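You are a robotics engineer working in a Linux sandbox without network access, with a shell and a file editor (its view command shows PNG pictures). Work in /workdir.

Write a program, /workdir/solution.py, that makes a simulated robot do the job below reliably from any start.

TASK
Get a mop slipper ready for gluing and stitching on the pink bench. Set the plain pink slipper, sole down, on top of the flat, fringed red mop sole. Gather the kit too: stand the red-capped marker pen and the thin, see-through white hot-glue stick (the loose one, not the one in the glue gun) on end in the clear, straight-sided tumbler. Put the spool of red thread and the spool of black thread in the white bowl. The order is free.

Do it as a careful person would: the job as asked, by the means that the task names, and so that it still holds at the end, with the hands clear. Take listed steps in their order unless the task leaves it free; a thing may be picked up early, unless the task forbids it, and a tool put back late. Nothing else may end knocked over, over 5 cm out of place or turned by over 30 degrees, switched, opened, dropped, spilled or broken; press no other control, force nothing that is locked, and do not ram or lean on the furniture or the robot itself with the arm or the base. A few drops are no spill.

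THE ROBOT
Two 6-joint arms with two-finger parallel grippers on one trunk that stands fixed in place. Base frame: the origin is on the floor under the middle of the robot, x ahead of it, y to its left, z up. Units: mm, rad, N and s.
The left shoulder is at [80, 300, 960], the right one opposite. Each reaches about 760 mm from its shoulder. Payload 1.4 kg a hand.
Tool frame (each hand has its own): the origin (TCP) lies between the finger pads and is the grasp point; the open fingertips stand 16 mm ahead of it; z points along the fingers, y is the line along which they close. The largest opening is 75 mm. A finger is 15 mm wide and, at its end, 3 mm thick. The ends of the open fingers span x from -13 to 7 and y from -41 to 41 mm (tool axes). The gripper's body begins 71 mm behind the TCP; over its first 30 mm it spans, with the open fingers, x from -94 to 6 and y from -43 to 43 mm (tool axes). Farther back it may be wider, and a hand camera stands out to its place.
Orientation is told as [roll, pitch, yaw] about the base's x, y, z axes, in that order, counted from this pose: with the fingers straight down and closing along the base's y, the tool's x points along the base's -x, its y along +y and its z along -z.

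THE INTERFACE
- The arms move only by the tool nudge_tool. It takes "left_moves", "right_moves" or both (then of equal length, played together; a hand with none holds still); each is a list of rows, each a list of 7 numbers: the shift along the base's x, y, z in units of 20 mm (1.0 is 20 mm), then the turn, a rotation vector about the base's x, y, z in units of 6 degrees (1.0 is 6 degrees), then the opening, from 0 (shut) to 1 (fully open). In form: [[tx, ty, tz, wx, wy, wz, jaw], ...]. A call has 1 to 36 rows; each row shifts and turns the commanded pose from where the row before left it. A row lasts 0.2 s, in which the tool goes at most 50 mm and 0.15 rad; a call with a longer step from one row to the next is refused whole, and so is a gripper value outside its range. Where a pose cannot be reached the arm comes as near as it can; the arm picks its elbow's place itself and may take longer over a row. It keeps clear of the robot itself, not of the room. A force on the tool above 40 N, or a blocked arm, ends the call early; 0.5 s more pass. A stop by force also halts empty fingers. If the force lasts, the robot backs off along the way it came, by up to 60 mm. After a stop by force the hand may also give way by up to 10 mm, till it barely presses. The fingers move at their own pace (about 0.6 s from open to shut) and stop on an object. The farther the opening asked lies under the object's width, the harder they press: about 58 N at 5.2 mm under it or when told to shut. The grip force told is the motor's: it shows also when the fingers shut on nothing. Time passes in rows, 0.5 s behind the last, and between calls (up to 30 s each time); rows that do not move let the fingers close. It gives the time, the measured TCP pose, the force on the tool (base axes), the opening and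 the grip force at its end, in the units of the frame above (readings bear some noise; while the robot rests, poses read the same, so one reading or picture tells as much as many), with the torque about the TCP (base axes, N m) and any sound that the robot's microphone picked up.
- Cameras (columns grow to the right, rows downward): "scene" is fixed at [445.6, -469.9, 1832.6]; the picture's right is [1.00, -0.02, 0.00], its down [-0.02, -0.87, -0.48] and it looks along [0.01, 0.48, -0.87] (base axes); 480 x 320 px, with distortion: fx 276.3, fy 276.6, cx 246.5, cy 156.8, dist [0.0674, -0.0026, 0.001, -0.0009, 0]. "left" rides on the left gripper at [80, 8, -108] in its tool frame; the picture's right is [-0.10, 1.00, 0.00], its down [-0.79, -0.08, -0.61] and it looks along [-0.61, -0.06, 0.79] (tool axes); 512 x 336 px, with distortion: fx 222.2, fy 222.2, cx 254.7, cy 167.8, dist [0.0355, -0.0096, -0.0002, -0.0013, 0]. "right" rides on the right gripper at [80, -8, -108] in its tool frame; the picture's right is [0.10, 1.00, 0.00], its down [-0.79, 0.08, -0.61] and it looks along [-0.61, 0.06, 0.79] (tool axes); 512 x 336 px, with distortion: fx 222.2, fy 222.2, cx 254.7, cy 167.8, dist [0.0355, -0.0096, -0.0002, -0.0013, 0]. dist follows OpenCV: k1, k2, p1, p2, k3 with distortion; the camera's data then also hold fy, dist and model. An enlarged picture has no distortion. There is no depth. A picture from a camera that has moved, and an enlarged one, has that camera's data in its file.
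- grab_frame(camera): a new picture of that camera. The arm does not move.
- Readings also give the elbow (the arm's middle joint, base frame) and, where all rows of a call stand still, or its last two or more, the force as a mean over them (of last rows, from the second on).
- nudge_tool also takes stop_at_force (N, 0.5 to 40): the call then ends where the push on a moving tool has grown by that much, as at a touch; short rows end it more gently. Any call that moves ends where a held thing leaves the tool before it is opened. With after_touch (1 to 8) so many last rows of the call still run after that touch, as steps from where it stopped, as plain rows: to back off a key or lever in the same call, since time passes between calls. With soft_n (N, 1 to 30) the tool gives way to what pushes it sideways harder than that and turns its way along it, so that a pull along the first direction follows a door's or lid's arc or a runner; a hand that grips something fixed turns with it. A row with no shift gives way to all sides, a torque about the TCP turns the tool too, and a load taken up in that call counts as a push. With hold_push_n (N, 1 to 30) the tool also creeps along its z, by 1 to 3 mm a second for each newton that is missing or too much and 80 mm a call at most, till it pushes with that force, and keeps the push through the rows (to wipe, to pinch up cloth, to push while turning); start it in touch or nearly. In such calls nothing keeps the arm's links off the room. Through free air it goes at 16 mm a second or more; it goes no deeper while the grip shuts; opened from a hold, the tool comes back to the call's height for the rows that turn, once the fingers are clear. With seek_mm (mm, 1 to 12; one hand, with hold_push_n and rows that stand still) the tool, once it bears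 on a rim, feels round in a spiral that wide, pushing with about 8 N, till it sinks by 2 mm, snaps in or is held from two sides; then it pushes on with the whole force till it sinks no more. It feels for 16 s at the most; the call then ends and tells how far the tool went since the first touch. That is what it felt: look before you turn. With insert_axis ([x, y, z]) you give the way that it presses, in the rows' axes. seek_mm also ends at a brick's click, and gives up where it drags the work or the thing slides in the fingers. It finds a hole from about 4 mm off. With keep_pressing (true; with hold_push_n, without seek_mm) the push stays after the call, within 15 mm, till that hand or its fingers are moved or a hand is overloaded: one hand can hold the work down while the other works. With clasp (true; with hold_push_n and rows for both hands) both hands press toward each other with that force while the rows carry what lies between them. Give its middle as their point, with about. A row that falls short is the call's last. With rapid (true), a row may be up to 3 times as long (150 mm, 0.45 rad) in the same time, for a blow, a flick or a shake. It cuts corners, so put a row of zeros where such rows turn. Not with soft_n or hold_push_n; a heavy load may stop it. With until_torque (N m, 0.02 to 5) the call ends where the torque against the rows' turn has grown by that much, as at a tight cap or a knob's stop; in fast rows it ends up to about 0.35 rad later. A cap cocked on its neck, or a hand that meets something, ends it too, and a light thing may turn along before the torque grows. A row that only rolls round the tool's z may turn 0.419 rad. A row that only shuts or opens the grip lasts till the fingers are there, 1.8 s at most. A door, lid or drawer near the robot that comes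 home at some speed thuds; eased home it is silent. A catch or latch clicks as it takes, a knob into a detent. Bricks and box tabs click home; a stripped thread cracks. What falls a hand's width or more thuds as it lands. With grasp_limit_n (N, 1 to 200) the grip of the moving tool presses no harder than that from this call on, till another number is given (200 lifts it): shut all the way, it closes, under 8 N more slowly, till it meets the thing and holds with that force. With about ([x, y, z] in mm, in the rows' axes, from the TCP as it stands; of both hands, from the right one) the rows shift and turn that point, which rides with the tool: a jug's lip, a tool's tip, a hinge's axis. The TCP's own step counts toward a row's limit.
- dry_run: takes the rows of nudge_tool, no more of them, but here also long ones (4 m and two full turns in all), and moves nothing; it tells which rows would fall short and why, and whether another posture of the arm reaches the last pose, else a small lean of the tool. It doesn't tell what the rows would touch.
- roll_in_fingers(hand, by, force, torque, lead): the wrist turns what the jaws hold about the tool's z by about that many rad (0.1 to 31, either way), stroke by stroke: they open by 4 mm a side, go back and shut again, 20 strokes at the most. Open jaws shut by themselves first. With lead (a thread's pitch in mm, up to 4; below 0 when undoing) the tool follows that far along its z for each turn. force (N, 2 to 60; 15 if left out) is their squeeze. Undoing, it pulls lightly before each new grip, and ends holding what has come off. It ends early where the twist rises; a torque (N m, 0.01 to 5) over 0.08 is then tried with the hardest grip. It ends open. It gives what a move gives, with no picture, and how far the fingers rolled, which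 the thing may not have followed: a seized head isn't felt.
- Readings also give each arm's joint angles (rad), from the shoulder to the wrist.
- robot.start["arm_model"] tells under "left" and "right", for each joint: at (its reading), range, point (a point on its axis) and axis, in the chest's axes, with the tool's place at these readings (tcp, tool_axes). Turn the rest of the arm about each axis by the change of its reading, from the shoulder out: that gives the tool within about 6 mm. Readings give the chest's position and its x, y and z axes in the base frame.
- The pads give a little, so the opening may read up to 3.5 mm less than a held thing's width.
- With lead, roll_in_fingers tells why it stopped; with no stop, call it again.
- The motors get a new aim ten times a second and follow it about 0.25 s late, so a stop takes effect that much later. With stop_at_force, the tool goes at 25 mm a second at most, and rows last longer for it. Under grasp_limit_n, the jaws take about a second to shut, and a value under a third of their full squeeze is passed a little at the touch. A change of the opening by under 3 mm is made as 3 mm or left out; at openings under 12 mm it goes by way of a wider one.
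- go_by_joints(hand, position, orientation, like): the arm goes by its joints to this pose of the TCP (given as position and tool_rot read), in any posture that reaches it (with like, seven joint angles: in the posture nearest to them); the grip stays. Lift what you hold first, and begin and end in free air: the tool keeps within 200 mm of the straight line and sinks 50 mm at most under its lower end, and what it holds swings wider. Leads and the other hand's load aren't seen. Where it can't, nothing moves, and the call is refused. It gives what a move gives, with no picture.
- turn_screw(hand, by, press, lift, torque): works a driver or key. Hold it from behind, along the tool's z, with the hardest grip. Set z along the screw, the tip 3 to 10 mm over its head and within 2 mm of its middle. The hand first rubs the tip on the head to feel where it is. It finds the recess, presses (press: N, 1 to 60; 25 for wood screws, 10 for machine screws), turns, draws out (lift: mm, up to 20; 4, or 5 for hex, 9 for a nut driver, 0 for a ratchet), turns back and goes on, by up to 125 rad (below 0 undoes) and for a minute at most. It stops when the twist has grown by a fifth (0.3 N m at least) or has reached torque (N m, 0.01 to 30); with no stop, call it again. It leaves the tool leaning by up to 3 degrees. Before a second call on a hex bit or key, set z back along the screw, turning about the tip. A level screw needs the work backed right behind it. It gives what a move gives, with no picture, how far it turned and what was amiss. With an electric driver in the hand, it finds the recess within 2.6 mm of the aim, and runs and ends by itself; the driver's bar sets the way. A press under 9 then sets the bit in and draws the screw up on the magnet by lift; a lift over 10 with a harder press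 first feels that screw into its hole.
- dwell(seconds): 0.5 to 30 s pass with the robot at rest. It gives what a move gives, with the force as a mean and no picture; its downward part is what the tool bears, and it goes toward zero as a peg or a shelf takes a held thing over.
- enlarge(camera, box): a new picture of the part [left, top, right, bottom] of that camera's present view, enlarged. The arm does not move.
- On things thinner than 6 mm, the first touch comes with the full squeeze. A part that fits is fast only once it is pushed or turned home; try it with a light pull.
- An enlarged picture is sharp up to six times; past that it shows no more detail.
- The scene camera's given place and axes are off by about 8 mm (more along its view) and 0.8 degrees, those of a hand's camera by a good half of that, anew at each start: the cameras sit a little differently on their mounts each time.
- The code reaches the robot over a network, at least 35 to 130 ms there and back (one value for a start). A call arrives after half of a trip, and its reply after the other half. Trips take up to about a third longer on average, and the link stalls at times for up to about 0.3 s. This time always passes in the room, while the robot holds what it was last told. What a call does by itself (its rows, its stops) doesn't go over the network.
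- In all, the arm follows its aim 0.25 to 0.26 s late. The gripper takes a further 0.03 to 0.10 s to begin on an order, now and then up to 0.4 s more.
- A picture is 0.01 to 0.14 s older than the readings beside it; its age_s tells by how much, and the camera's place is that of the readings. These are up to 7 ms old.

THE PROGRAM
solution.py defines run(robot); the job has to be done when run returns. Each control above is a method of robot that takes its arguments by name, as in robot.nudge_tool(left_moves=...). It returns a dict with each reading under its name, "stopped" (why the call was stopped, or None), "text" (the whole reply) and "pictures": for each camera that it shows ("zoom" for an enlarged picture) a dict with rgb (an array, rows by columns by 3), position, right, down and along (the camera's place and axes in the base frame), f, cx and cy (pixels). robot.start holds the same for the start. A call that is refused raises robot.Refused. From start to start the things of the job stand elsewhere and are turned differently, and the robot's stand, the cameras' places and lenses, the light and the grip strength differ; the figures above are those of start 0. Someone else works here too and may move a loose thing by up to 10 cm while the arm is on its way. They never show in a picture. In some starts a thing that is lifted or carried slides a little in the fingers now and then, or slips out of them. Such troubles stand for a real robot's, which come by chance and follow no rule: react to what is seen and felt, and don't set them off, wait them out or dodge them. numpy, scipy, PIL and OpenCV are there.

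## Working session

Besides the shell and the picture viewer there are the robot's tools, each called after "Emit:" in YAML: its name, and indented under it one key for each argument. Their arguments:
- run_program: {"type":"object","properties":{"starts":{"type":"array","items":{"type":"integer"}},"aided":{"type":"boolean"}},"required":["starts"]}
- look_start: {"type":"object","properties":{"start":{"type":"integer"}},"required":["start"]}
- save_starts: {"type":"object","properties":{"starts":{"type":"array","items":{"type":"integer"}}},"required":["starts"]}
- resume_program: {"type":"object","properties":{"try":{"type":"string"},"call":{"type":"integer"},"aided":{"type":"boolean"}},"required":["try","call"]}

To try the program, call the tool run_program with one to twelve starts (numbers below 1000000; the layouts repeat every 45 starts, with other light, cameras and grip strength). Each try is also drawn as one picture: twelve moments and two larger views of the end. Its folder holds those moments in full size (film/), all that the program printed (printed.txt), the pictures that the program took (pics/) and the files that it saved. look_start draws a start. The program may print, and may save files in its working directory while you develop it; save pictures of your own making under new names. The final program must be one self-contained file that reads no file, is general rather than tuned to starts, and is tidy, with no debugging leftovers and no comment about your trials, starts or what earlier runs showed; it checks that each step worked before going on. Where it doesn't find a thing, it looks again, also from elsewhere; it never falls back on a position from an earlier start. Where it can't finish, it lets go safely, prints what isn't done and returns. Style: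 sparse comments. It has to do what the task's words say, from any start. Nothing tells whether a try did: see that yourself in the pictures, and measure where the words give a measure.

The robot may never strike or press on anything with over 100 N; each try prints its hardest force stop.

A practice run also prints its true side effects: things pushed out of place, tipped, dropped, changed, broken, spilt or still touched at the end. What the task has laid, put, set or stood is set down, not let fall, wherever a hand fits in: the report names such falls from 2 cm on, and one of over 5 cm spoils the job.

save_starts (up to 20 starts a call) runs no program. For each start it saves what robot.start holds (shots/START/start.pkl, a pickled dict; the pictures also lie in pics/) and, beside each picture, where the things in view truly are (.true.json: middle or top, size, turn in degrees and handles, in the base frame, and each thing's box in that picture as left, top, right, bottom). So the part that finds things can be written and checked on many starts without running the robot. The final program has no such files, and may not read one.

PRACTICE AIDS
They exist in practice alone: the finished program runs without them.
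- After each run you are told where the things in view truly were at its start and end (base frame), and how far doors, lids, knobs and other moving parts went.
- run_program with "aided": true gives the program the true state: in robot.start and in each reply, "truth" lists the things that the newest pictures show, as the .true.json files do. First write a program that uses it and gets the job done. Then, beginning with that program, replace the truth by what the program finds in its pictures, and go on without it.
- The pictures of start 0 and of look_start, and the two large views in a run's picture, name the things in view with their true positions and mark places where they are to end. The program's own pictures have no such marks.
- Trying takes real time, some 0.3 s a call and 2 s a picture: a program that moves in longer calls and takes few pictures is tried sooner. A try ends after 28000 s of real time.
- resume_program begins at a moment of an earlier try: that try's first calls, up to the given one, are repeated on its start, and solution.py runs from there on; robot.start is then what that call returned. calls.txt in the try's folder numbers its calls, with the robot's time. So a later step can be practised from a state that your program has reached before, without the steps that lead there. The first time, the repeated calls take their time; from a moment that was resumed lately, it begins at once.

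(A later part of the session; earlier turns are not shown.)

```bash
cd /workdir; tail -n 75 src/c_vision.py; cat src/b_shapes.py; ls runs/035_start4114 runs/035_start4114/film; cat dev/tail.py dev/v.py dev/replay.py
```

```text
                spots = spots[on_mop == bool(shape.rest)]
            guesses = [g for view, cover in zip(views, covers) for g in view.guesses(shape, spots, cover)]
            guesses = [g for g in sorted(guesses, key=lambda g: -g[0]) if not self.overlaps(thing, shape, g[1:])]
            guesses = [g[1:] for g in guesses[:4]]
            if isinstance(shape, Convex):
                guesses += [g + np.pi * Z for g in guesses[:1]]
            freedom = np.eye(6)[:, [0, 1, 5]] * self.UNKNOWN * [1, 1, len(shape.yaws) > 1]
            for guess in guesses:
                support, place = polish(shape, on_bench(*guess), freedom, views, covers)
                if support > best[0]:
                    best = (support, shape, place)
        return best

    def in_hand(self, thing, tool, grip, view):
        """The support and grip of a held pen, which may have pivoted or slid between the pads."""
        pivot = apply(tool, 8 * Z)[0]
        freedom = np.c_[np.eye(6)[:, :3] * 3, np.r_[np.zeros((3, 2)), tool[:3, 1:3] * rad([4, 1])]]
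        cover = view.robot * (view.robot == 255)
        fits = []
        for angle in rad(np.arange(-80, 81, 4)):
            T = about(tool @ grip, pivot, turn(tool[:3, 1], angle))
            support, T = polish(ON_END[thing.name], T, freedom, [view], [cover], pivot)
            fits.append((support - .15 * abs(angle), inv(tool) @ T))
        return max(fits, key=lambda fit: fit[0])

    def in_tumbler(self, thing, view):
        """The support and pose of a pen that stands in the tumbler."""
        shape, centre = ON_END[thing.name], self.place(self.things['tumbler'])[:3, 3]
        # The rim and the walls are left out, and so is the marker's lower half, which reflections hide.
        cover = np.maximum(view.robot, 60 * (thing.name == 'marker'))
        rim = view.project(arc(110, 34.5, 0, np.pi, PLAIN, SMOKY)[0] + centre)
        walls = cv2.convexHull(np.int32(view.project(self.things['tumbler'].shape.cloud + centre).round()))
        for line, width in ((np.int32(rim.round()), 5), (walls, 9)):
            cv2.polylines(cover, [line], True, 255, int(width * view.scale(centre)) + 1)
        spots = np.vstack([r * turn(Z, np.arange(n) * 2 * np.pi / n) @ X for r, n in ((0, 1), (.5, 7), (1, 20))])
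        poses = []
        for foot, top in product(spots * (30 - shape.radius) + 9 * Z, spots * (33 - shape.radius) + 100 * Z):
            up = unit(top - foot)
            for way in (1, -1)[:1 + (len(shape.sections) > 1)]:
                poses.append(pose(centre + foot + shape.half * up, aligned(X, way * up)) @ pose(-shape.radius * Z))

        def extent(T):
            return np.sqrt(norm(np.diff(view.project(apply(T, np.array([X, -X]))), axis=0)))

        cap = grid(np.arange(24, 64, 3), (0,), (shape.radius,)).T

        def red_cap(T):
            return .2 * np.mean(view.tint(apply(T, cap))[0] > 1.22) if thing.name == 'marker' else 0

        poses.sort(key=lambda T: -(np.prod(view.support(shape, T, cover, 2)) + red_cap(T) / 2) * extent(T))
        fits = [polish(shape, T, np.diag([3, 3, 1, .04, .04, .04]), [view], [cover]) for T in poses[:8]]
        return max([(support + red_cap(T), T) for support, T in fits], key=lambda fit: fit[0] * extent(fit[1]))

    def in_bowl(self, thing, view):
        """The support and pose of a spool in the bowl, by the patch of its thread's colour."""
        spots = grid(np.arange(-56, 57, 1.5), np.arange(-56, 57, 1.5), (25,)).T
        spots = spots[norm(spots[:, :2], axis=1) < 56] + self.place(self.things['bowl'])[:3, 3]
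        redness, light = view.tint(spots)
        like = redness > 1.22 if thing.name == 'red spool' else (redness < .9) & (light < .42 * np.median(light))
        found = spots[like & view.shows(spots, view.project(spots), view.robot)]
        return min(len(found) / 110, 1), pose(np.median(found if len(found) else spots, 0) - 17 * Z)

    def in_place(self, thing, view, expected=False):
        """Whether a thing is seen where it belongs; a glimpse will do where it is expected."""
        goal = self.things[GOALS[thing.name]]
        if goal.name == 'mop sole':
            T = inv(self.place(goal)) @ self.place(thing)
            return goal.known and thing.known and norm(T[:2, 3]) < 25 and abs(T[1, 0]) < .2
        if thing.known or not goal.known:
            return False
        support, T = (self.in_bowl if goal.name == 'bowl' else self.in_tumbler)(thing, view)
        if support < (.65 if thing.stowed is None else .15 if expected else .42):
            return False
        thing.stowed = shifted(T, -self.place(goal)[:3, 3])
        return True
# ---------------------------------------------------------------- shapes

# Colours as multiples of the bench's own.
PLAIN, WHITE, RED, BLACK = (1, 1, 1), (.96, 1.34, 1.48), (.62, .24, .24), (.2, .18, .18)
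TAN, MILKY, PINK, CRIMSON = (.79, .89, .71), (.87, 1.0, 1.01), (.98, 1.2, 1.38), (.9, .28, .56)
SMOKY, PALE, OLIVE = (.45, .45, .45), (.82, 1.03, 1.09), (.83, .88, .81)


@lru_cache(None)
def contrast(a, b):
    """Channel weights that give 1 for the step from colour b to a, and little for shading."""
    a, b = np.array(a, float), np.array(b, float)
    w = np.linalg.solve(.04 * np.eye(3) + np.outer(a, a) + np.outer(b, b), a - b)
    return w / (w @ (a - b))


def rings(profile, spacing=7.0):
    """Points on the surface that an (r, z) profile sweeps round the z axis."""
    profile = np.array(profile, float)
    points = []
    for a, b in zip(profile, profile[1:]):
        for r, z in np.linspace(a, b, int(norm(b - a) / spacing) + 2):
            angle = np.linspace(0, 2 * np.pi, int(2 * np.pi * r / spacing) + 6, endpoint=False)
            points.append(np.c_[r * np.cos(angle), r * np.sin(angle), angle * 0 + z])
    return np.unique(np.vstack(points).round(3), axis=0)


def arc(z, r, middle, half, left, right):
    n = max(5, int(2 * half * r / 5))
    angle = middle + half * ((np.arange(n) + .5) * 2 / n - 1)
    out = np.c_[np.cos(angle), np.sin(angle), np.zeros(n)]
    return r * out + z * Z, np.cross(Z, out), np.tile(contrast(left, right), (n, 1))


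class Shape:
    """Origin on the bench, z up. edges(eye) gives outline points, their tangents and colour steps."""
    yaws = np.zeros(1)
    step = 3.0
    rough = 0.5
    rest = 0.0
    shadow = 0.0        # the contact shadow swallows edges lower than this
    steepness = 0.0     # the least slope of a line of sight along which the outline is sharp
    radius = 45.0
    height = 0.0
    seed = None
    lying = False


class Lathe(Shape):
    """Sections (from, to, radius, colour) on one axis, standing along z or lying along x."""

    def __init__(self, sections, lying=False, step=3.0, both_ways=False):
        self.sections, self.lying, self.step = sections, lying, step
        self.radius = max(s[2] for s in sections)
        self.half = sections[-1][1]
        self.shadow = 5.5 if self.radius > 5 else -1
        self.frame = pose(self.radius * Z, turn(Y, np.pi / 2)) if lying else pose(self.half * Z)
        profile = [(0, -self.half)] + [(r, z) for a, b, r, _ in sections for z in (a, b)] + [(0, self.half)]
        self.cloud = apply(self.frame, rings(profile))
        if lying:
            span = 2 * np.pi if both_ways else np.pi
            self.yaws = np.linspace(0, span, int(span * self.half / step / 1.3) + 6, endpoint=False)
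            self.seed = (self.radius, next(c for a, b, r, c in sections if b > 0))

    def edges(self, eye):
        eye = apply(inv(self.frame), eye)[0]
        toward, far = np.arctan2(eye[1], eye[0]), np.hypot(eye[0], eye[1])
        parts = []
        for a, b, r, colour in self.sections:
            n = int((b - a) / 6)
            for side in (1, -1):
                angle = toward + side * np.arccos(min(r / far, .99))
                along = np.linspace(a + 2.5, b - 2.5, n)[:, None] * Z
                parts.append((along + r * np.array([np.cos(angle), np.sin(angle), 0]),
                              np.tile(side * Z, (n, 1)), np.tile(contrast(colour, PLAIN), (n, 1))))
        for (_, z, r0, below), (_, _, r1, above) in zip(self.sections, self.sections[1:]):
            if below != above:
                parts.append(arc(z, max(r0, r1) if (eye[2] > z) == (r1 > r0) else min(r0, r1), toward, 1.1,
                                 above, below))
        for sign, (_, _, r, colour) in ((-1, self.sections[0]), (1, self.sections[-1])):
            facing = sign * eye[2] > self.half
            colours = (colour, PLAIN) if facing == (sign > 0) else (PLAIN, colour)
            parts.append(arc(sign * self.half, r, toward + np.pi * facing, 1.45, *colours))
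        points, tangents, weights = map(np.vstack, zip(*parts))
        shown = np.ones(len(points), bool)
        for a, b, r, _ in self.sections:
            for z in (a, b):
                t = (z - points[:, 2]) / (eye[2] - points[:, 2] + 1e-6)
                crossing = points[:, :2] + t[:, None] * (eye - points)[:, :2]
                shown &= (t < 1e-4) | (t > 1) | (norm(crossing, axis=1) > r - .05)
        return apply(self.frame, points[shown]), tangents[shown] @ self.frame[:3, :3].T, weights[shown]


class Vessel(Shape):
    """An open vessel, seen by its rim: circles (radius, colour inside, colour outside)."""

    def __init__(self, profile, circles, step, steepness):
        self.profile, self.step, self.steepness = np.array(profile, float), step, steepness
        self.radius, self.height = self.profile[-1]
        self.cloud = rings(profile)
        parts = [arc(self.height, r, 0, np.pi, inside, outside) for r, inside, outside in circles]
        self.rim = tuple(map(np.vstack, zip(*parts)))

    def edges(self, eye):
        return self.rim


class Convex(Shape):
    """A nearly convex thing, seen by the hull of its corners."""
    yaws = rad(np.arange(0, 360, 6))

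    def __init__(self, corners, colour, step, rough, rest=0.0):
        self.step, self.rough, self.rest = step, rough, rest
        self.cloud = corners + rest * Z
        self.weight = contrast(colour, PLAIN)
        self.seed = (rest + corners[:, 2].max() * .7, colour)

    def ring(self, eye):
        flat = (self.cloud - eye)[:, :2] / np.maximum(eye[2] - self.cloud[:, 2:], 5)
        return self.cloud[cv2.convexHull(np.float32(flat * 1000), returnPoints=False)[:, 0]]

    def edges(self, eye):
        start = self.ring(eye)
        side = np.roll(start, -1, 0) - start
        length = norm(side, axis=1)
        count = np.where(length < 45, np.round(length / 10), 0).astype(int)
        k = np.repeat(np.arange(len(start)), count)
        share = (np.arange(len(k)) - (np.cumsum(count) - count)[k] + .5) / count[k]
        return start[k] + share[:, None] * side[k], unit(side[k]), np.tile(self.weight, (len(k), 1))


class Flat(Convex):
    steepness = .35

    def ring(self, eye):
        return np.vstack([self.cloud[1::2], self.cloud[-2::-2]])


def slab(outline, heights):
    return np.array([(x, y, z) for x, left, right in outline for y in (left, right) for z in heights], float)


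def slipper_corners(outline, crown, sole, boxy):
    """The sole, and over its front the arches of the vamp: crown holds their heights."""
    angle = np.linspace(0, np.pi, 13)[1:-1]
    across, up = np.sign(np.cos(angle)) * np.abs(np.cos(angle)) ** boxy, np.sin(angle) ** boxy
    arches = []
    for k, ((x, left, right), top) in enumerate(zip(outline[5:], crown)):
        arches.append(np.c_[x - 17 * up * (k == 0), (left + right) / 2 + ((left - right) / 2 - 3) * across,
                            sole[1] + (top - sole[1]) * up])
    return np.vstack([slab(outline, sole)] + arches)


# Outlines as (x, left edge, right edge), the toe toward +x.
SLIPPER_OUTLINE = [(-137, 8, -10), (-128, 27, -31), (-113, 38, -41), (-90, 43, -44), (-55, 42, -43), (-20, 44, -43),
                   (5, 48, -46), (30, 53, -51), (55, 56, -55), (80, 57, -52), (100, 54, -42), (118, 44, -31),
                   (131, 30, -15), (138, 14, 3)]
MOP_OUTLINE = [(-159, 14, -14), (-147, 40, -40), (-128, 56, -57), (-100, 66, -63), (-60, 63, -62), (-20, 63, -63),
               (20, 71, -71), (55, 77, -77), (85, 77, -76), (115, 67, -63), (143, 46, -44), (160, 22, -9)]
SLIPPER = slipper_corners(SLIPPER_OUTLINE, (71, 68, 62, 56, 50, 45, 37, 23), (10.5, 15), .95)
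MOP_TOP = 15.0


def spool(flange, thread, lying):
    return Lathe([(-21.5, -17.5, 14, flange), (-17.5, 17.5, 12.5, thread), (17.5, 21.5, 14, flange)], lying)


def stick(colour):
    return Lathe([(-50, 50, 3.5, colour)], True, 2.5)


SHAPES = {
    'mop sole': [Flat(slab(MOP_OUTLINE, (10,)), CRIMSON, 8, 3.0)],
    'bowl': [Vessel([(0, 8), (30, 8), (48, 16), (61, 30), (69, 45), (74, 61)], [(74.5, WHITE, PLAIN)], 5, .25)],
    'slipper': [Convex(SLIPPER, PINK, 6, 1.0), Convex(SLIPPER, PINK, 6, 1.0, rest=MOP_TOP)],
    'marker': [Lathe([(-67.5, -59.5, 7.7, RED), (-59.5, 19, 8.3, PALE), (19, 67.5, 8.8, RED)], True, 4, True)],
    'red spool': [spool(PALE, RED, False), spool(PALE, RED, True)],
    'black spool': [spool(TAN, BLACK, False), spool(TAN, BLACK, True)],
    'tumbler': [Vessel([(0, 10), (30, 10), (34.5, 110)], [(36, SMOKY, PLAIN), (33.2, PLAIN, SMOKY)], 3, .42)],
    'glue stick': [stick(MILKY)],
}
# On end, the stick catches less light.
ON_END = {'marker': SHAPES['marker'][0], 'glue stick': stick(OLIVE)}


runs/035_start4114:
calls.txt
film
film.png
hand.pkl
log.pkl
notes.txt
pics
printed.txt
solution.py
views.pkl

runs/035_start4114/film:
00_0s.png
01_42s.png
02_96s.png
03_163s.png
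04_211s.png
05_250s.png
06_322s.png
07_380s.png
08_470s.png
09_557s.png
10_694s.png
11_768s.png


# ===== development logging =====
import pickle as _pk, time as _tm, traceback as _tb
np.set_printoptions(precision=1, suppress=True, linewidth=220)
_NOTES = []
_LOG = []
def _note(*a):
    _NOTES.append('%3d ' % len(_LOG) + ' '.join(str(x) for x in a))
class _Proxy:
    def __init__(s, r): s._r = r; s.start = r.start; s.Refused = r.Refused; _LOG.append(('start', None, r.start))
    def __getattr__(s, n):
        def f(**k):
            rep = getattr(s._r, n)(**k); _LOG.append((n, k, rep))
            if rep.get('stopped'): _note('STOPPED', rep['stopped'])
            return rep
        return f
def _short(x):
    if isinstance(x, Thing): return x.name
    if isinstance(x, Arm): return x.hand
    if isinstance(x, Move): return 'Move(c%.1f p%s pitch%.0f gap%.0f)' % (x.cost, x.pose[:3, 3], np.degrees(np.arccos(-x.pose[2, 2].clip(-1, 1))), x.gap)
    if isinstance(x, np.ndarray) and x.shape == (4, 4): return str(x[:3, 3])
    if isinstance(x, (list, tuple)): return '[' + ','.join(_short(y) for y in x) + ']'
    if isinstance(x, dict): return ' '.join('%s:%s' % (_short(k)[:5], _short(v)) for k, v in x.items() if not (isinstance(v, tuple) and v[1] == 0))
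    if isinstance(x, (float, np.floating)): return '%.2f' % x
    if isinstance(x, View): return x.camera
    if isinstance(x, Shape): return 'lying' if x.lying else 'rest' if x.rest else 'S'
    if callable(x): return 'f'
    return str(x)
def _wrap(cls, name, show_args=True, extra=None):
    if not hasattr(cls, name): return
    f = getattr(cls, name)
    def g(self, *a, **k):
        try: r = f(self, *a, **k)
        except Setback as e:
            if not getattr(e, 'told', 0): _note('SETBACK in', name, e); e.told = 1
            raise
        if extra != 'quiet': _note(name, _short([x for x in a if not isinstance(x, list)]) if show_args else '', '->', _short(r) if r is not None else '', extra(self, a, k, r) if extra else '')
        return r
    setattr(cls, name, g)
_VIEWS = []
def _fz(w, a, k, r):
    v = a[0]
    _VIEWS.append((len(_LOG), v.camera, np.uint8(v.rgb), v.pose.copy(), v.f, v.centre, v.dist, v.plain, v.robot, {t.name: (SHAPES[t.name].index(t.shape), w.x[t.slot].copy()) for t in w.known()}))
    return ''
def _force(s): return next(r for n, k, r in _LOG[::-1] if 'left_position' in r)[s.hand + '_ft_force']
_wrap(Map, 'fuse', extra=_fz); _wrap(Map, 'search'); _wrap(Map, 'fuse_fingertips', extra=lambda w, a, k, r: w.x[w.SLOTS[a[0][0].camera]][12:15])
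_wrap(Arm, 'go', extra=lambda s, a, k, r: 'err %s F %s gap %s n=%s' % (s.tool[:3, 3] - a[0][:3, 3], _force(s), s.gap, k.get('within')) + ' ' + _held(s))
_wrap(Arm, 'set_jaw', extra=lambda s, a, k, r: 'gap %s at %s' % (s.gap, s.tool[:3, 3]))
_wrap(Planner, 'taking'); _wrap(Planner, 'drawing', extra=lambda s, a, k, r: r and r.haul)
for _n in ('approach', 'take', 'set_down', 'deliver', 'draw', 'withdraw', 'find', 'look', 'last_look', 'let_go', 'look_around', 'still_holds'): _wrap(Job, _n)
for _n in ('in_place', 'in_bowl', 'in_tumbler'): _wrap(Map, _n)
_wrap(Planner, 'choose', False)
_HAND = []
_wrap(Map, 'in_hand', False, extra=lambda w, a, k, r: (_HAND.append((len(_LOG), a[0].name, a[1], a[2], r, a[3].pose, a[3].robot)), 'turn %s shift %s' % (np.degrees(rotvec(r[1][:3, :3] @ a[2][:3, :3].T)), r[1][:3, 3] - a[2][:3, 3]))[1])
_wrap(Job, 'travel', extra=lambda s, a, k, r: 'err %s gap %s' % (a[0].tool[:3, 3] - a[1][:3, 3], a[0].gap) + ' ' + _held(a[0]))
_wrap(Job, 'survey', extra=lambda s, a, k, r: '\n'.join([''] + ['    %s %s %s' % (h, np.degrees(s.world.x[Map.SLOTS[h]][:9]), s.world.x[Map.SLOTS[h]][9:15]) for h in SIDE] + ['    ' + ' '.join('%s %s' % (t.name[:5], s.world.x[t.slot] * [1, 1, 57.3]) for t in s.world.known())]))
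def _truth():
    T = next((r['truth'] for n, k, r in _LOG[::-1] if r.get('truth')), [])
    return T
_TN = {'slipper': 'right-foot plain slipper', 'bowl': 'white bowl', 'marker': 'marker pen', 'red spool': 'thread spool', 'black spool': 'thread spool'}
def _tell(thing, near):
    c = [t for t in _truth() if t['name'] == _TN.get(thing.name, thing.name)]
    if not c: return ''
    t = min(c, key=lambda t: norm(np.array(t['centre']) - near))
    return 'TRUE %s foot %.0f tilt %s yaw %.0f d=%s' % (t['centre'], t['foot_top_z'][0], t['tilt'], t['yaw'], np.array(t['centre']) - near)
def _held(arm):
    if not arm.held: return ''
    T = arm.tool @ arm.grip
    c = arm.held.shape.cloud
    return _tell(arm.held, apply(T, (c.max(0) + c.min(0)) / 2 * [0, 0, 1])[0])
_run = run
def run(robot):
    t0 = _tm.process_time()
    try:
        p = _Proxy(robot); _run(p)
        if robot.start.get('truth'): p.grab_frame(camera='scene')
    except Exception:
        _note(_tb.format_exc()); raise
    finally:
        _note('cpu %.0f' % (_tm.process_time() - t0))
        open('notes.txt', 'w').write('\n'.join(_NOTES) + '\n'); _pk.dump(_LOG, open('log.pkl', 'wb')); _pk.dump(_HAND, open('hand.pkl', 'wb'))
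        _pk.dump([v[:2] + (None,) + v[3:8] + (None, v[9]) for v in _VIEWS], open('views.pkl', 'wb'))
"""overlay of fused views: python3 dev/v.py RUN call call ... (call = number in notes of the fuse line; picks camera by suffix e.g. 59r 59s)"""
from u import *
def getview(run,call,cam,nth=-1):
    L=load(run); V=pickle.load(open(f'/workdir/runs/{run}/views.pkl','rb'))
    v=[v for v in V if v[0]==call and v[1][0]==cam][nth]
    for i in range(call-1,0,-1):
        n,k,r=L[i]
        if r.get('pictures') and k.get('camera')==v[1] and np.allclose(pic(r)['cx'],v[5][0]) and np.allclose(pic(r)['f'],v[4][0]): break
    w=View(pic(r),v[1]); w.pose=v[3]; w.plain=v[7]
    return w,v[9],r
if __name__=='__main__':
    ims=[]
    for a in sys.argv[2:]:
        w,things,r=getview(sys.argv[1],int(a[:-1]),a[-1])
        im=show(w,[(SHAPES[n][k],P(x),None) for n,(k,x) in things.items()],int(os.environ.get('K',2)))
        cv2.putText(im,a,(5,20),0,.7,(255,255,0),2); ims.append(im)
    h=max(i.shape[0] for i in ims);w=max(i.shape[1] for i in ims)
    ims=[cv2.copyMakeBorder(i,0,h-i.shape[0],0,w-i.shape[1],0) for i in ims]
    c=int(os.environ.get('C',2)); ims+=[ims[0]*0]*(-len(ims)%c) if len(ims)>1 else []
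    cv2.imwrite('/workdir/dev/a.png',np.vstack([np.hstack(ims[i:i+c]) for i in range(0,len(ims),c)]))
"""exact replay of a logged run through dev/sol.py: python3 replay.py RUN"""
import sys,resource,pickle,time,cProfile,pstats,numpy as np
import sol
class End(Exception): pass
class Fake:
    class Refused(Exception): pass
    def __init__(s,L): s.L=L;s.i=0;s.start=L[0][2]
    def __getattr__(s,n):
        def f(**k):
            s.i+=1
            if s.i>=len(s.L) or s.L[s.i][0]!=n: raise End('%d %s'%(s.i,n))
            return s.L[s.i][2]
        return f
if __name__=='__main__':
    L=pickle.load(open(f'/workdir/runs/{sys.argv[1]}/log.pkl','rb'))
    m0=resource.getrusage(0).ru_maxrss/1e3;p=cProfile.Profile();p.enable()
    try: sol.run(Fake(L))
    except End as e: print('end',e,len(L))
    p.disable();print('rss',m0,resource.getrusage(0).ru_maxrss/1e3)
    pstats.Stats(p).sort_stats('cumtime').print_stats('sol.py',22)
```

```bash
cd /workdir; cat src/d_arm.py
```

```text
# ---------------------------------------------------------------- moving

class Setback(Exception):
    """A step did not go as planned."""


class Arm:
    """Moves the fingers to true poses, allowing for the joints' friction and play."""
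    FRICTION = rad([.19, .52, .42, .36, .3, .28])
    PLAY = rad([.14, .05, .05, .05, .05, .05])
    WIDEST = 75.0

    def __init__(self, robot, hand, world):
        self.robot, self.hand, self.world = robot, hand, world
        self.reading = self.aim = self.q = ik(hand, read_pose(robot.start, hand))[0]
        self.gap = robot.start[hand + '_finger_gap']
        self.jaw = self.opening = self.WIDEST   # the gap asked for, and the one before the last grip
        self.held = self.grip = None    # the thing in the fingers, and its pose in the tool's axes

    @property
    def tool(self):
        return self.world.tool(self.hand, self.q)

    def send(self, twists, **options):
        """Plays shifts and turns of the commanded pose, each in as few rows as it takes."""
        splits = np.ceil(np.maximum(norm(twists[:, :3], axis=1) / 48, norm(twists[:, 3:], axis=1) / .145) + 1e-9)
        rows = np.repeat(twists / splits[:, None], splits.astype(int), 0) / np.repeat([20, rad(6)], 3)
        for part in np.array_split(rows, -(-len(rows) // 36)):
            moves = np.c_[part, np.full(len(part), self.jaw / self.WIDEST)].tolist()
            reply = self.robot.nudge_tool(**{self.hand + '_moves': moves}, **options)
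            self.reading = ik(self.hand, read_pose(reply, self.hand))[0]
            self.q = np.clip(self.q, self.reading - self.PLAY, self.reading + self.PLAY)
            self.gap = reply[self.hand + '_finger_gap']
            lost = self.held and (self.gap < 2.5 or 'left the tool' in str(reply['stopped']))
            if lost:
                self.world.x[self.held.slot][:2] = self.tool[:2, 3]
                self.held = None
            if reply['stopped']:
                self.aim = self.reading
            if reply['stopped'] or lost:
                raise Setback(reply['stopped'] or 'the fingers are empty')

    def follow(self, path, touching=False):
        """Plays a list of joint vectors, one a row."""
        lead, last, aims = self.aim - self.q, self.q, [self.aim]
        full = self.FRICTION + self.PLAY
        for q in path:
            lead = np.clip(lead + 4 * (q - last), np.minimum(lead, -full), np.maximum(lead, full))
            aims.append(q + lead)
            last = q
        poses = fk(self.hand, np.array(aims))
        self.aim = aims[-1]
        self.send(np.array([twist_between(a, b) for a, b in zip(poses, poses[1:])] + [np.zeros(6)]))
        lag = twist_between(poses[-1], fk(self.hand, self.reading))
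        if norm(lag[:3]) > 35 or norm(lag[3:]) > rad(6):
            self.send(np.tile(lag / 5, (5, 1)))
            self.aim = self.reading
            raise Setback('something is in the way')
        if not touching:
            # Near full stretch, a millimetre of reach is degrees at the elbow.
            slack = 1.8 * self.FRICTION + np.array([0, .5, 1, .55, 0, 0]) * .012 / max(np.sin(self.reading[2]), .15)
            self.aim = np.clip(self.aim, self.reading - slack, self.reading + slack)

    @staticmethod
    def timing(A, B, pace):
        twist = twist_between(A, B)
        rows = int(1.5 * max(norm(twist[:3]), 330 * norm(twist[3:])) / pace) + 1
        t = np.arange(1, rows + 1)[:, None] / rows
        return t * t * (3 - 2 * t), twist

    def line(self, A, B, pace):
        share, twist = self.timing(A, B, pace)
        return self.world.joints(self.hand, twisted(A, share * twist))[0]

    def swing(self, A, B, pace):
        a, b = self.world.joints(self.hand, np.array([A, B]))[0]
        return a + self.timing(A, B, pace)[0] * (b - a)

    def go(self, T, pace=14, within=0, touching=False):
        """Goes straight to a pose, and corrects until `within` so many mm; in free air, height matters less."""
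        for _ in range(1 if not within else 3 if touching else 4):
            self.follow(self.line(self.tool, T, pace), touching)
            if norm((self.tool[:3, 3] - T[:3, 3]) * [1, 1, .7 if touching else .35]) < within:
                break

    def set_jaw(self, gap, **options):
        self.jaw = min(gap, self.WIDEST)
        self.send(np.zeros((2, 6)), **options)

    def shut(self):
        """Grips, and waits for the fingers to come to rest on what gives way."""
        self.opening = self.jaw
        for _ in range(5):
            before = self.gap
            self.set_jaw(0, grasp_limit_n=30)
            if before - self.gap < 1.5 and self.gap < self.opening - 5:
                break


# ---------------------------------------------------------------- planning

Move = namedtuple('Move', 'cost pose entry gap haul', defaults=[None])


def gripper_distance(points, gap):
    x, y, z = points[..., 0], np.abs(points[..., 1]), points[..., 2]
    back, out = 16 - z, y - gap / 2
    finger = np.maximum.reduce([-back, back - 88, x - 7, .83 * (-7 - .66 * back - x), -out,
                                .95 * (out - 3 - .31 * back)])
    body = np.maximum.reduce([x - 8, -94 - x, y - 48, z + 58, -101 - z])
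    wrist = np.sqrt((x + 43) ** 2 + y * y + (z - np.clip(z, -260, -100)) ** 2) - 38
    off_rod = np.maximum(y - 6, 0) ** 2 + (z + 110) ** 2
    rod = np.sqrt((x - np.clip(x, 0, 80)) ** 2 + off_rod) - 7
    camera = np.sqrt((x - 80) ** 2 + off_rod) - 20
    return np.minimum.reduce([finger, body, wrist, rod, camera])


def gripper_floor(poses, gap):
    """Height above the bench of the gripper's lowest point, the fingertips apart."""
    return np.min([apply(poses, points[points[:, 2] < 0])[..., 2].min(-1) - padding
                   for points, padding in gripper_parts(gap)], 0) - BENCH


def clearance(poses, gap, obstacles):
    clear = gripper_floor(poses, gap) + 3
    if len(poses) and len(obstacles):
        middle = poses[:, :3, 3].mean(0)
        near = np.float32(obstacles[norm(obstacles - middle, axis=1) < 230 + np.ptp(poses[:, :3, 3], axis=0).max()])
        for k in range(0, len(poses) if len(near) else 0, 100):
            local = apply(np.float32(inv(poses[k:k + 100])), near)
            clear[k:k + 100] = np.minimum(clear[k:k + 100], gripper_distance(local, gap).min(1))
    return clear


def shortfall(value, wanted, scale, least):
    """A cost that grows as a margin falls under what is wanted, and is infinite under the least."""
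    return np.where(value < least, np.inf, (np.maximum(wanted - value, 0) / scale) ** 2)


def seated(shape, grip):
    """The grip once the pads have squared a round thing up, and the thing's width between them."""
    if not isinstance(shape, Lathe):
        return grip, Arm.WIDEST
    _, _, axis, middle = (grip @ shape.frame)[:3].T
    endwise = abs(axis[1]) > .7
    squared = about(grip, middle, aligned(axis, unit(axis * (Y if endwise else X + Z))))
    return shifted(squared, -middle[1] * Y), 2 * (shape.half if endwise else shape.radius)


def bearing(hand, point):
    return np.arctan2(*(point - base(hand))[1::-1])


class Planner:
    """Chooses poses of the fingers that the arm can reach with the gripper clear of everything."""
    UNGRASPABLE = 25

    def __init__(self, world):
        self.world = world
        self.favoured = None    # the pose that a plan under way keeps to, unless another is clearly better

    def obstacles(self, but=()):
        clouds = [apply(self.world.place(t), t.shape.cloud) for t in self.world.known(but)]
        return np.vstack(clouds + [self.world.contents(t) for t in self.world.known(but)] + [np.zeros((0, 3))])

    def strain(self, hand, poses):
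        q, spare = ik(hand, poses)
        near = (spare > 0) & (joint_margin(q) > -.25)
        q, spare = self.world.joints(hand, poses[near], 1)
        cost = np.full(len(poses), np.inf)
        # The wrist's motor dips when the hand leans inward.
        cost[near] = (shortfall(spare, 14, 9, .3) + shortfall(joint_margin(q), .15, .1, .015)
                      + shortfall(np.pi - q[:, 1:4].sum(1), 0, .2, -9))
        return cost

    def raised(self, hand, T, height):
        """The pose above T, leant outward as far as the arm needs to get there."""
        T = shifted(T, height * Z)
        lean = rad(np.arange(0, 70, 2))
        poses = about(T, T[:3, 3], turn(turn(Z, bearing(hand, T[:3, 3])) @ -Y, lean))
        return poses[np.argmin(np.minimum(self.strain(hand, poses), 1e3) + 25 * lean)]

    def ranked(self, hand, poses, cost, gaps, obstacles, count=1, way=Z, lifts=(0, 22, 50)):
        """The cheapest poses that can be reached, and left along `way`, with the gripper clear."""
        cost = cost + self.strain(hand, poses)
        if self.favoured is not None:
            change = inv(self.favoured) @ poses
            apart = norm(change[:, :3, 3], axis=1) / 50 + 6 * norm(rotvec(change[:, :3, :3]), axis=1)
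            cost = cost + np.minimum(apart, 3)
        way = np.broadcast_to(way, (len(poses), 3))
        order = np.argsort(cost)[:np.isfinite(cost).sum()]
        moves = []
        for part in np.array_split(order, len(order) // 150 + 1):
            if not len(part) or (len(moves) >= count and moves[count - 1][0] < cost[part[0]]):
                break
            for gap in gaps:
                k, clear = part, np.full(len(part), np.inf)
                for lift in lifts:
                    clear = np.minimum(clear, clearance(shifted(poses[k], lift * way[k]), gap, obstacles))
                    k, clear = k[clear > .5], clear[clear > .5]
                tight = shortfall(clear, 12, 3.5, 0) + shortfall(clear, 4, 1, 0)
                moves += [(c, i, gap) for c, i in zip(cost[k] + tight, k)]
            moves.sort()
        return [Move(c, poses[i], way[i], gap) for c, i, gap in moves[:count]]

    @staticmethod
    def spool_grasps(hand, shape, place):
        """Across the thread; a lying spool also across one flange, or from end to end."""
        swing, pitch, roll, height, depth, end = grid(
            rad(np.r_[-120:-30:15, -30:31:10, 45:121:15]), rad(np.r_[-12:48:6, 48:78:3]),
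            rad([0, -16, 16, -30, 30, -40, 40, -60, 60, -90, 90]), (14, 18) if shape.lying else (28, 36), (4, 9),
            (0, -18, 18) if shape.lying else (0,))
        R = pointing(bearing(hand, place[:3, 3]) + swing, pitch, roll)
        poses = pose(apply(place, np.c_[end, 0 * end, height]) - depth[:, None] * R[:, :, 2], R)
        tilt = np.arcsin(np.abs(R[:, 2, 1]))
        cost = (.5 * swing ** 2 + (pitch - .35) ** 2 + .6 * roll ** 2 + shortfall(-tilt, 0, .25, -.68)
                + (height - height.min()) / 27 + ((depth - 4) / 3.5) ** 2
                + shortfall(height + (16 - depth) * R[:, 2, 2] - 34 * np.sin(tilt), 10 - 3 * shape.lying, 3, 4))
        if shape.lying:
            along = np.arcsin(np.minimum(np.abs(R[:, :, 1] @ place[:3, 0]), 1))
            askew = np.where(end == 0, np.minimum(along, np.pi / 2 - along), along)
            cost = cost + shortfall(-askew, 0, .14, -.4) + np.abs(end) / 3
        return poses[cost < np.inf], cost[cost < np.inf], (64 + 6 * shape.lying, 48)

    @staticmethod
    def cross_grasps(shape, place, ends):
        """Across a long thing, with the hand leaning along it."""
        if isinstance(shape, Convex):
            # The slipper has upright sides only at the back of its vamp.
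            middle, tips, gaps = shape.rest + 40, shape.rest + 33, (Arm.WIDEST,)
            ends, tilts, skews = (-14, -3), (0, -6, 6), (0, -8, 8)
        else:
            middle, tips, gaps = shape.radius, max(0, .45 * (shape.radius - 4)), 2 * shape.radius + np.array([28, 15])
            tilts, skews = np.array([0, -.5, .5, -1, 1]) * min(1.7 * shape.radius, 14), (0,)
        flip, pitch, tilt, skew, end = grid((0, np.pi), rad(np.arange(-36, 62, 4)), rad(tilts), rad(skews), ends)
        R = turn(X, tilt) @ pointing(flip + skew, pitch)
        anchor = np.c_[7 * np.clip(pitch / rad(30), -1, 1), 0 * pitch, 16 + 0 * pitch]
        height = tips + 7 * np.abs(np.sin(pitch)) - anchor[:, 0] * np.sin(pitch) + 8 * np.abs(tilt)
        point = np.c_[end, (middle - height) * np.tan(tilt), height]
        poses = pose(point - (R @ anchor[..., None])[..., 0], R)
        cost = 1.5 * pitch ** 2 + 1.5 * (tilt / np.max(rad(tilts))) ** 2 + 200 * skew ** 2
        if isinstance(shape, Convex):
            own = gripper_distance(apply(inv(poses), shape.cloud), 400).min(1)
            cost = cost + shortfall(own, 8, 4, -3) + (end - ends[0]) / 3
        return place @ poses, cost, gaps

    def grasps(self, hand, thing, count, ends=(0,), shift=0):
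        """Ways to take a thing; a pen is taken at one of `ends`, in mm from its middle."""
        shape, place = thing.shape, shifted(self.world.place(thing), shift)
        obstacles = self.obstacles([thing])
        if isinstance(shape, Lathe):
            obstacles = np.vstack([obstacles, apply(place, shape.cloud)])
        spool = GOALS[thing.name] == 'bowl'
        ways = self.spool_grasps(hand, shape, place) if spool else self.cross_grasps(shape, place, ends)
        return self.ranked(hand, *ways, obstacles, count)

    def into_tumbler(self, hand, thing, grip):
        shape, tumbler = thing.shape, self.world.things['tumbler']
        centre, (floor, rim) = self.world.place(tumbler)[:3, 3], tumbler.shape.profile[1:]
        axis = grip[:3, 0]
        middle = apply(grip, shape.radius * Z)[0]
        axis = axis * np.sign(axis @ middle)
        foot = middle + shape.half * axis
        facing = bearing(hand, centre)
        lean, toward, spin = np.c_[grid((0,), (0,), rad(np.arange(0, 360, 12))),
                                   grid(rad([7, 14, 20]), rad(np.arange(0, 360, 45)), rad(np.arange(0, 360, 12)))]
        up = turn(Z, facing + toward) @ turn(Y, lean) @ Z
        R = aligned(Z, up) @ turn(Z, spin) @ aligned(axis, -Z)
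        # The first pen keeps to one side, and the second to where there is most room.
        sides = (turn(Z, facing + rad(np.arange(0, 360, 20))) @ -Y)[:, :2]
        inside = self.world.contents(tumbler)
        side = sides[cKDTree(inside[:, :2]).query(centre[:2] + 14 * sides)[0].argmax() if len(inside) else 0]
        poses, costs, ways = [], [], []
        for offset, drop in product((9, 4, 0), (1, 7, 13, 18, 28, 38)):
            run = (rim[1] - floor[1] - drop) * up[:, :2] / up[:, 2:]
            low = offset * side - run / 2
            room = np.minimum(floor[0] - norm(low, axis=1), rim[0] - 2 - norm(low + run, axis=1)) - shape.radius
            point = centre + np.c_[low, floor[1] + drop + shape.radius * np.sin(lean)]
            poses.append(pose(point - R @ foot, R))
            costs.append(shortfall(room, 12, 3.5, 3) + 8 * lean ** 2 + (drop / 20) ** 3 + (9 - offset) / 9)
            ways.append(up)
        poses, costs, ways = map(np.concatenate, (poses, costs, ways))
        costs = costs + self.strain(hand, shifted(poses, (rim[1] + 15) * ways))
        return self.ranked(hand, poses, costs, (2 * shape.radius + 13,), self.obstacles([thing]), 1, ways, (0, 30))

    def into_bowl(self, hand, thing, grip):
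        bowl = self.world.things['bowl']
        centre = self.world.place(bowl)[:3, 3]
        facing = bearing(hand, centre)
        swing, pitch, roll, toward, out = grid(rad([-90, -65, -40, -20, 0, 20, 40, 65, 90]), rad(np.arange(0, 78, 5.5)),
                                               rad([0, -22, 22, -44, 44]), rad(np.arange(0, 360, 45)), (17, 28, 40))
        R = pointing(facing + swing, pitch, roll)
        cloud = apply(grip, thing.shape.cloud[::5])
        spot = out[:, None] * (turn(Z, facing + toward) @ X)
        body = (cloud - cloud.mean(0)) @ np.swapaxes(R, 1, 2) + spot[:, None]
        spot[:, 2] = (np.interp(norm(body[..., :2], axis=2), *bowl.shape.profile.T) - body[..., 2]).max(1)
        poses = pose(centre + spot - R @ cloud.mean(0), R)
        tilt = np.arccos(np.minimum(np.abs((R @ grip[:3, :3] @ thing.shape.frame[:3, 2])[:, 2]), 1))
        cost = .3 * swing ** 2 + roll ** 2 + np.minimum(30 * tilt ** 2, 2) + tilt + ((out - 17) / 12) ** 2
        inside = self.world.contents(bowl)
        if len(inside):
            apart = cKDTree(inside[:, :2]).query((centre + spot)[:, :2])[0] - thing.shape.radius
            cost = cost + shortfall(apart, 5, 3, -99)
        else:
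            cost = cost + .5 * (1 - np.cos(toward))
        drops = np.array([-2, 5, 11, 18, 32])
        poses = shifted(poses, drops[:, None, None] * Z).reshape(-1, 4, 4)
        cost = (cost + ((drops[:, None] + 2) / 8) ** 2).ravel()
        return self.ranked(hand, poses, cost, (seated(thing.shape, grip)[1] + 10,), self.obstacles([thing]))

    def onto_mop(self, hand, thing, grip):
        place = self.world.place(self.world.things['mop sole'])
        flip, skew, tilt, pull = grid((0, np.pi), rad([0, -3, 3, -6, 6, -10, 10]), rad(np.arange(0, 19, 2)),
                                      (0, 6, 13, 21))
        facing = turn(Z, bearing(hand, place[:3, 3]))
        R = turn(facing @ -Y, tilt) @ place[:3, :3] @ turn(Z, flip + skew)
        lowest = (R @ slab(SLIPPER_OUTLINE, (thing.shape.rest,)).T)[:, 2].min(1)
        point = place[:3, 3] - pull[:, None] * (facing @ X) + (MOP_TOP + 7 - lowest)[:, None] * Z
        cost = 2 * (flip > 0) + (skew / rad(4)) ** 2 + (tilt / rad(4)) ** 2 + (pull / 5) ** 2
        return self.ranked(hand, pose(point, R) @ inv(grip), cost, (Arm.WIDEST,), self.obstacles([thing]))

    def onto_bench(self, hand, thing, grip):
        """Sets a held thing on a free part of the bench where it is easy to take again."""
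        x, y, yaw = grid(self.world.front + np.arange(0, 220, 25), np.arange(-450, 460, 25), rad(np.arange(0, 360, 20)))
        places = pose(np.c_[x, y, BENCH + 1 - thing.shape.rest + 0 * x], turn(Z, yaw))
        points = apply(places, thing.shape.cloud[::len(thing.shape.cloud) // 25])[..., :2]
        obstacles = self.obstacles([thing])
        room = cKDTree(obstacles[:, :2]).query(points)[0].min(1)
        goal = self.world.things[GOALS[thing.name]]
        out = places[:, :2, 3] - base('left' if self.world.x[goal.slot][1] > 0 else 'right')[:2]
        askew = np.sin(yaw - np.arctan2(out[:, 1], out[:, 0])) * (len(thing.shape.yaws) > 1)
        cost = (shortfall(room, 70, 18, 15) + shortfall(points[..., 0].min(1) - self.world.front, 15, 15, -25)
                + shortfall(-norm(out, axis=1), -540, 50, -9e3) + 4 * askew ** 2
                + norm(places[:, :2, 3] - self.world.x[thing.slot][:2], axis=1) / 150)
        gap = min(seated(thing.shape, grip)[1] + 15, Arm.WIDEST)
        return self.ranked(hand, places @ inv(grip), cost, (gap,), obstacles)

    def setting(self, hand, thing, grip, aside):
        """The best way to set a held thing in its place (or aside), or None."""
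        way = {'bowl': self.into_bowl, 'tumbler': self.into_tumbler, 'mop sole': self.onto_mop}[GOALS[thing.name]]
        return next(iter((self.onto_bench if aside else way)(hand, thing, grip)), None)

    def taking(self, hand, thing, aside):
        """The grasp that is best for both taking a thing and setting it in its place (or aside), or None."""
        if GOALS[thing.name] == 'tumbler':
            end = thing.shape.half - 1.4 * thing.shape.radius - 4
            grasps = [g for share in ((-1, -.5, 0, .5, 1) if aside else (-1, 1))
                      for g in self.grasps(hand, thing, 2 if aside else 14, (share * end,))]
        else:
            grasps = self.grasps(hand, thing, 3 if aside or GOALS[thing.name] == 'bowl' else 40)
        best = None
        for grasp in sorted(grasps, key=lambda g: g.cost):
            if best and grasp.cost >= best.cost:
                break
            grip, _ = seated(thing.shape, inv(grasp.pose) @ self.world.place(thing))
            setting = self.setting(hand, thing, grip, aside)
            if setting and (not best or grasp.cost + setting.cost < best.cost):
                best = grasp._replace(cost=grasp.cost + setting.cost)
        return best

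    def hardship(self, thing, shift):
        """The cost of either hand's best grasp on a shifted thing; out of reach, it grows with the distance."""
        far = min(norm((self.world.place(thing)[:3, 3] + shift - base(hand))[:2]) for hand in SIDE)
        costs = [g.cost for hand in SIDE for g in self.grasps(hand, thing, 1, shift=shift)]
        return min(costs + [self.UNGRASPABLE + max(far - 700, 0) / 4])

    def drawing(self, hand, thing):
        """How to draw a thing, by the shut fingers on its top, to where it is easier to take; or None."""
        obstacles, place = self.obstacles([thing]), self.world.place(thing)
        cloud = apply(place, thing.shape.cloud)
        top = cloud[cloud[:, 2] > cloud[:, 2].max() - 1.5].mean(0)
        facing, far = bearing(hand, top), norm((top - base(hand))[:2]) > 740
        outward = turn(Z, facing) @ X
        top = top - 10 * thing.shape.lying * (place[:3, 0] @ outward) * place[:3, 0]
        swing, pitch, roll, beyond = grid(rad(np.r_[-60:-20:10, -20:21:5, 30:61:10]), rad(np.r_[24:60:6, 60:79:3]),
                                          rad(np.arange(-104, 105, 13)), (8, 4, 0, -4, -7))
        R = pointing(facing + swing, pitch, roll)
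        poses = pose(top + beyond[:, None] * outward - 3 * Z - 16 * R[:, :, 2], R)
        # The tips have to touch before the fingers' thicker backs do, or the thing tips and slips away.
        backs = R[:, 2] @ np.array([(7, 25, -81), (7, -25, -81), (-59, 9, -81), (-59, -9, -81)]).T
        cost = (swing ** 2 + ((8 - beyond) / 3) ** 2 + shortfall(backs.min(1), 8, 3, -9)
                + self.strain(hand, shifted(poses, -6 * Z)))
        entry = Z - .4 * far * outward
        found = self.ranked(hand, poses, cost, (0,), obstacles, 60, entry)
        now, moves = self.hardship(thing, 0) if found else 0, []
        # Drawn sideways, a thing may topple and roll, which at the edge of reach would lose it.
        veers = rad([-30, -15, 0, 15, 30] if far else np.arange(-120, 121, 30))
        for veer, length in product(veers, (50, 80)) if now > 6 else ():
            heading = turn(Z, veer) @ -outward
            swept = cloud[::4] + np.linspace(20, length + 15, 4)[:, None, None] * heading
            room = cKDTree(obstacles[:, :2]).query(swept[..., :2])[0].min() if len(obstacles) else np.inf
            # What is drawn falls behind the fingers.
            then = self.hardship(thing, .8 * length * heading) if room > 5 else np.inf
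            if then < now - 4 or now >= then >= self.UNGRASPABLE:
                cost = (np.array([m.cost for m in found]) + then + length / 25 + shortfall(room, 25, 10, 0)
                        + shortfall(np.cos(veer), 1, .5, -1))
                behind = 9 * (not thing.shape.lying) * np.sin(veer) * np.cross(Z, outward)
                ends = shifted(np.array([m.pose for m in found]), behind + length * heading)
                moves += [Move(m.cost, shifted(m.pose, -length * heading), entry, 0, length * heading)
                          for m in self.ranked(hand, ends, cost, (0,), obstacles, 1, -heading, (0, length / 2, length))]
        return min(moves, key=lambda m: m.cost, default=None)

    def choose(self, things):
        """The next (hand, thing, means): the first easy one, else the least hard; None if nothing can be done."""
        options = []
        for (means, bias), thing in product((('direct', 0), ('aside', 14), ('draw', 10)), things):
            bias += (4 + bias / 4) * thing.tries + 30 * (means == 'draw' and thing.shape.lying)
            # The marker comes last, as it stands out of the tumbler.
            bias += 30 * (thing.name == 'marker' and len(things) > 1)
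            for hand in sorted(SIDE, key=lambda h: -SIDE[h] * self.world.x[thing.slot][1]):
                if options and min(o[0] for o in options) < max(bias, 8):
                    break
                move = self.drawing(hand, thing) if means == 'draw' else self.taking(hand, thing, means == 'aside')
                if move:
                    options.append((move.cost + bias, hand, thing, means))
        return min(options, key=lambda o: o[0])[1:] if options else None

    def route(self, arm, goal):
        """Joint path to a pose: up, across above everything, and down."""
        obstacles = self.obstacles()
        best = None
        for height in np.arange(0, 180, 20):
            level = max(arm.tool[2, 3], goal[2, 3]) + height
            A, B = (self.raised(arm.hand, T, level - T[2, 3]) if level > T[2, 3] + 5 else T for T in (arm.tool, goal))
            poses = self.world.tool(arm.hand, arm.swing(A, B, 20))
            clear = clearance(poses, arm.gap, obstacles)
            if arm.held:
                # What is held may pivot between the pads on the way.
                cloud = apply(pose(R=turn(Y, rad([-32, -16, 0, 16, 32]))) @ arm.grip, arm.held.shape.cloud[::3])
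                load = apply(poses, cloud.reshape(-1, 3))
                clear = np.minimum(clear, load[..., 2].min(1) - BENCH)
                if len(obstacles):
                    clear = np.minimum(clear, cKDTree(obstacles).query(load, distance_upper_bound=40)[0].min(1) - 4)
            away = np.minimum(*(norm(poses[:, :3, 3] - T[:3, 3], axis=1) for T in (arm.tool, goal)))
            margin = (clear - np.minimum(3 + .3 * away, 16 if arm.held else 28)).min()
            if best is None or margin > best[0] + 1:
                best = (margin, np.vstack([arm.line(arm.tool, A, 22), arm.swing(A, B, 36), arm.line(B, goal, 22)]))
            if margin > 0:
                break
        return best[1]
```

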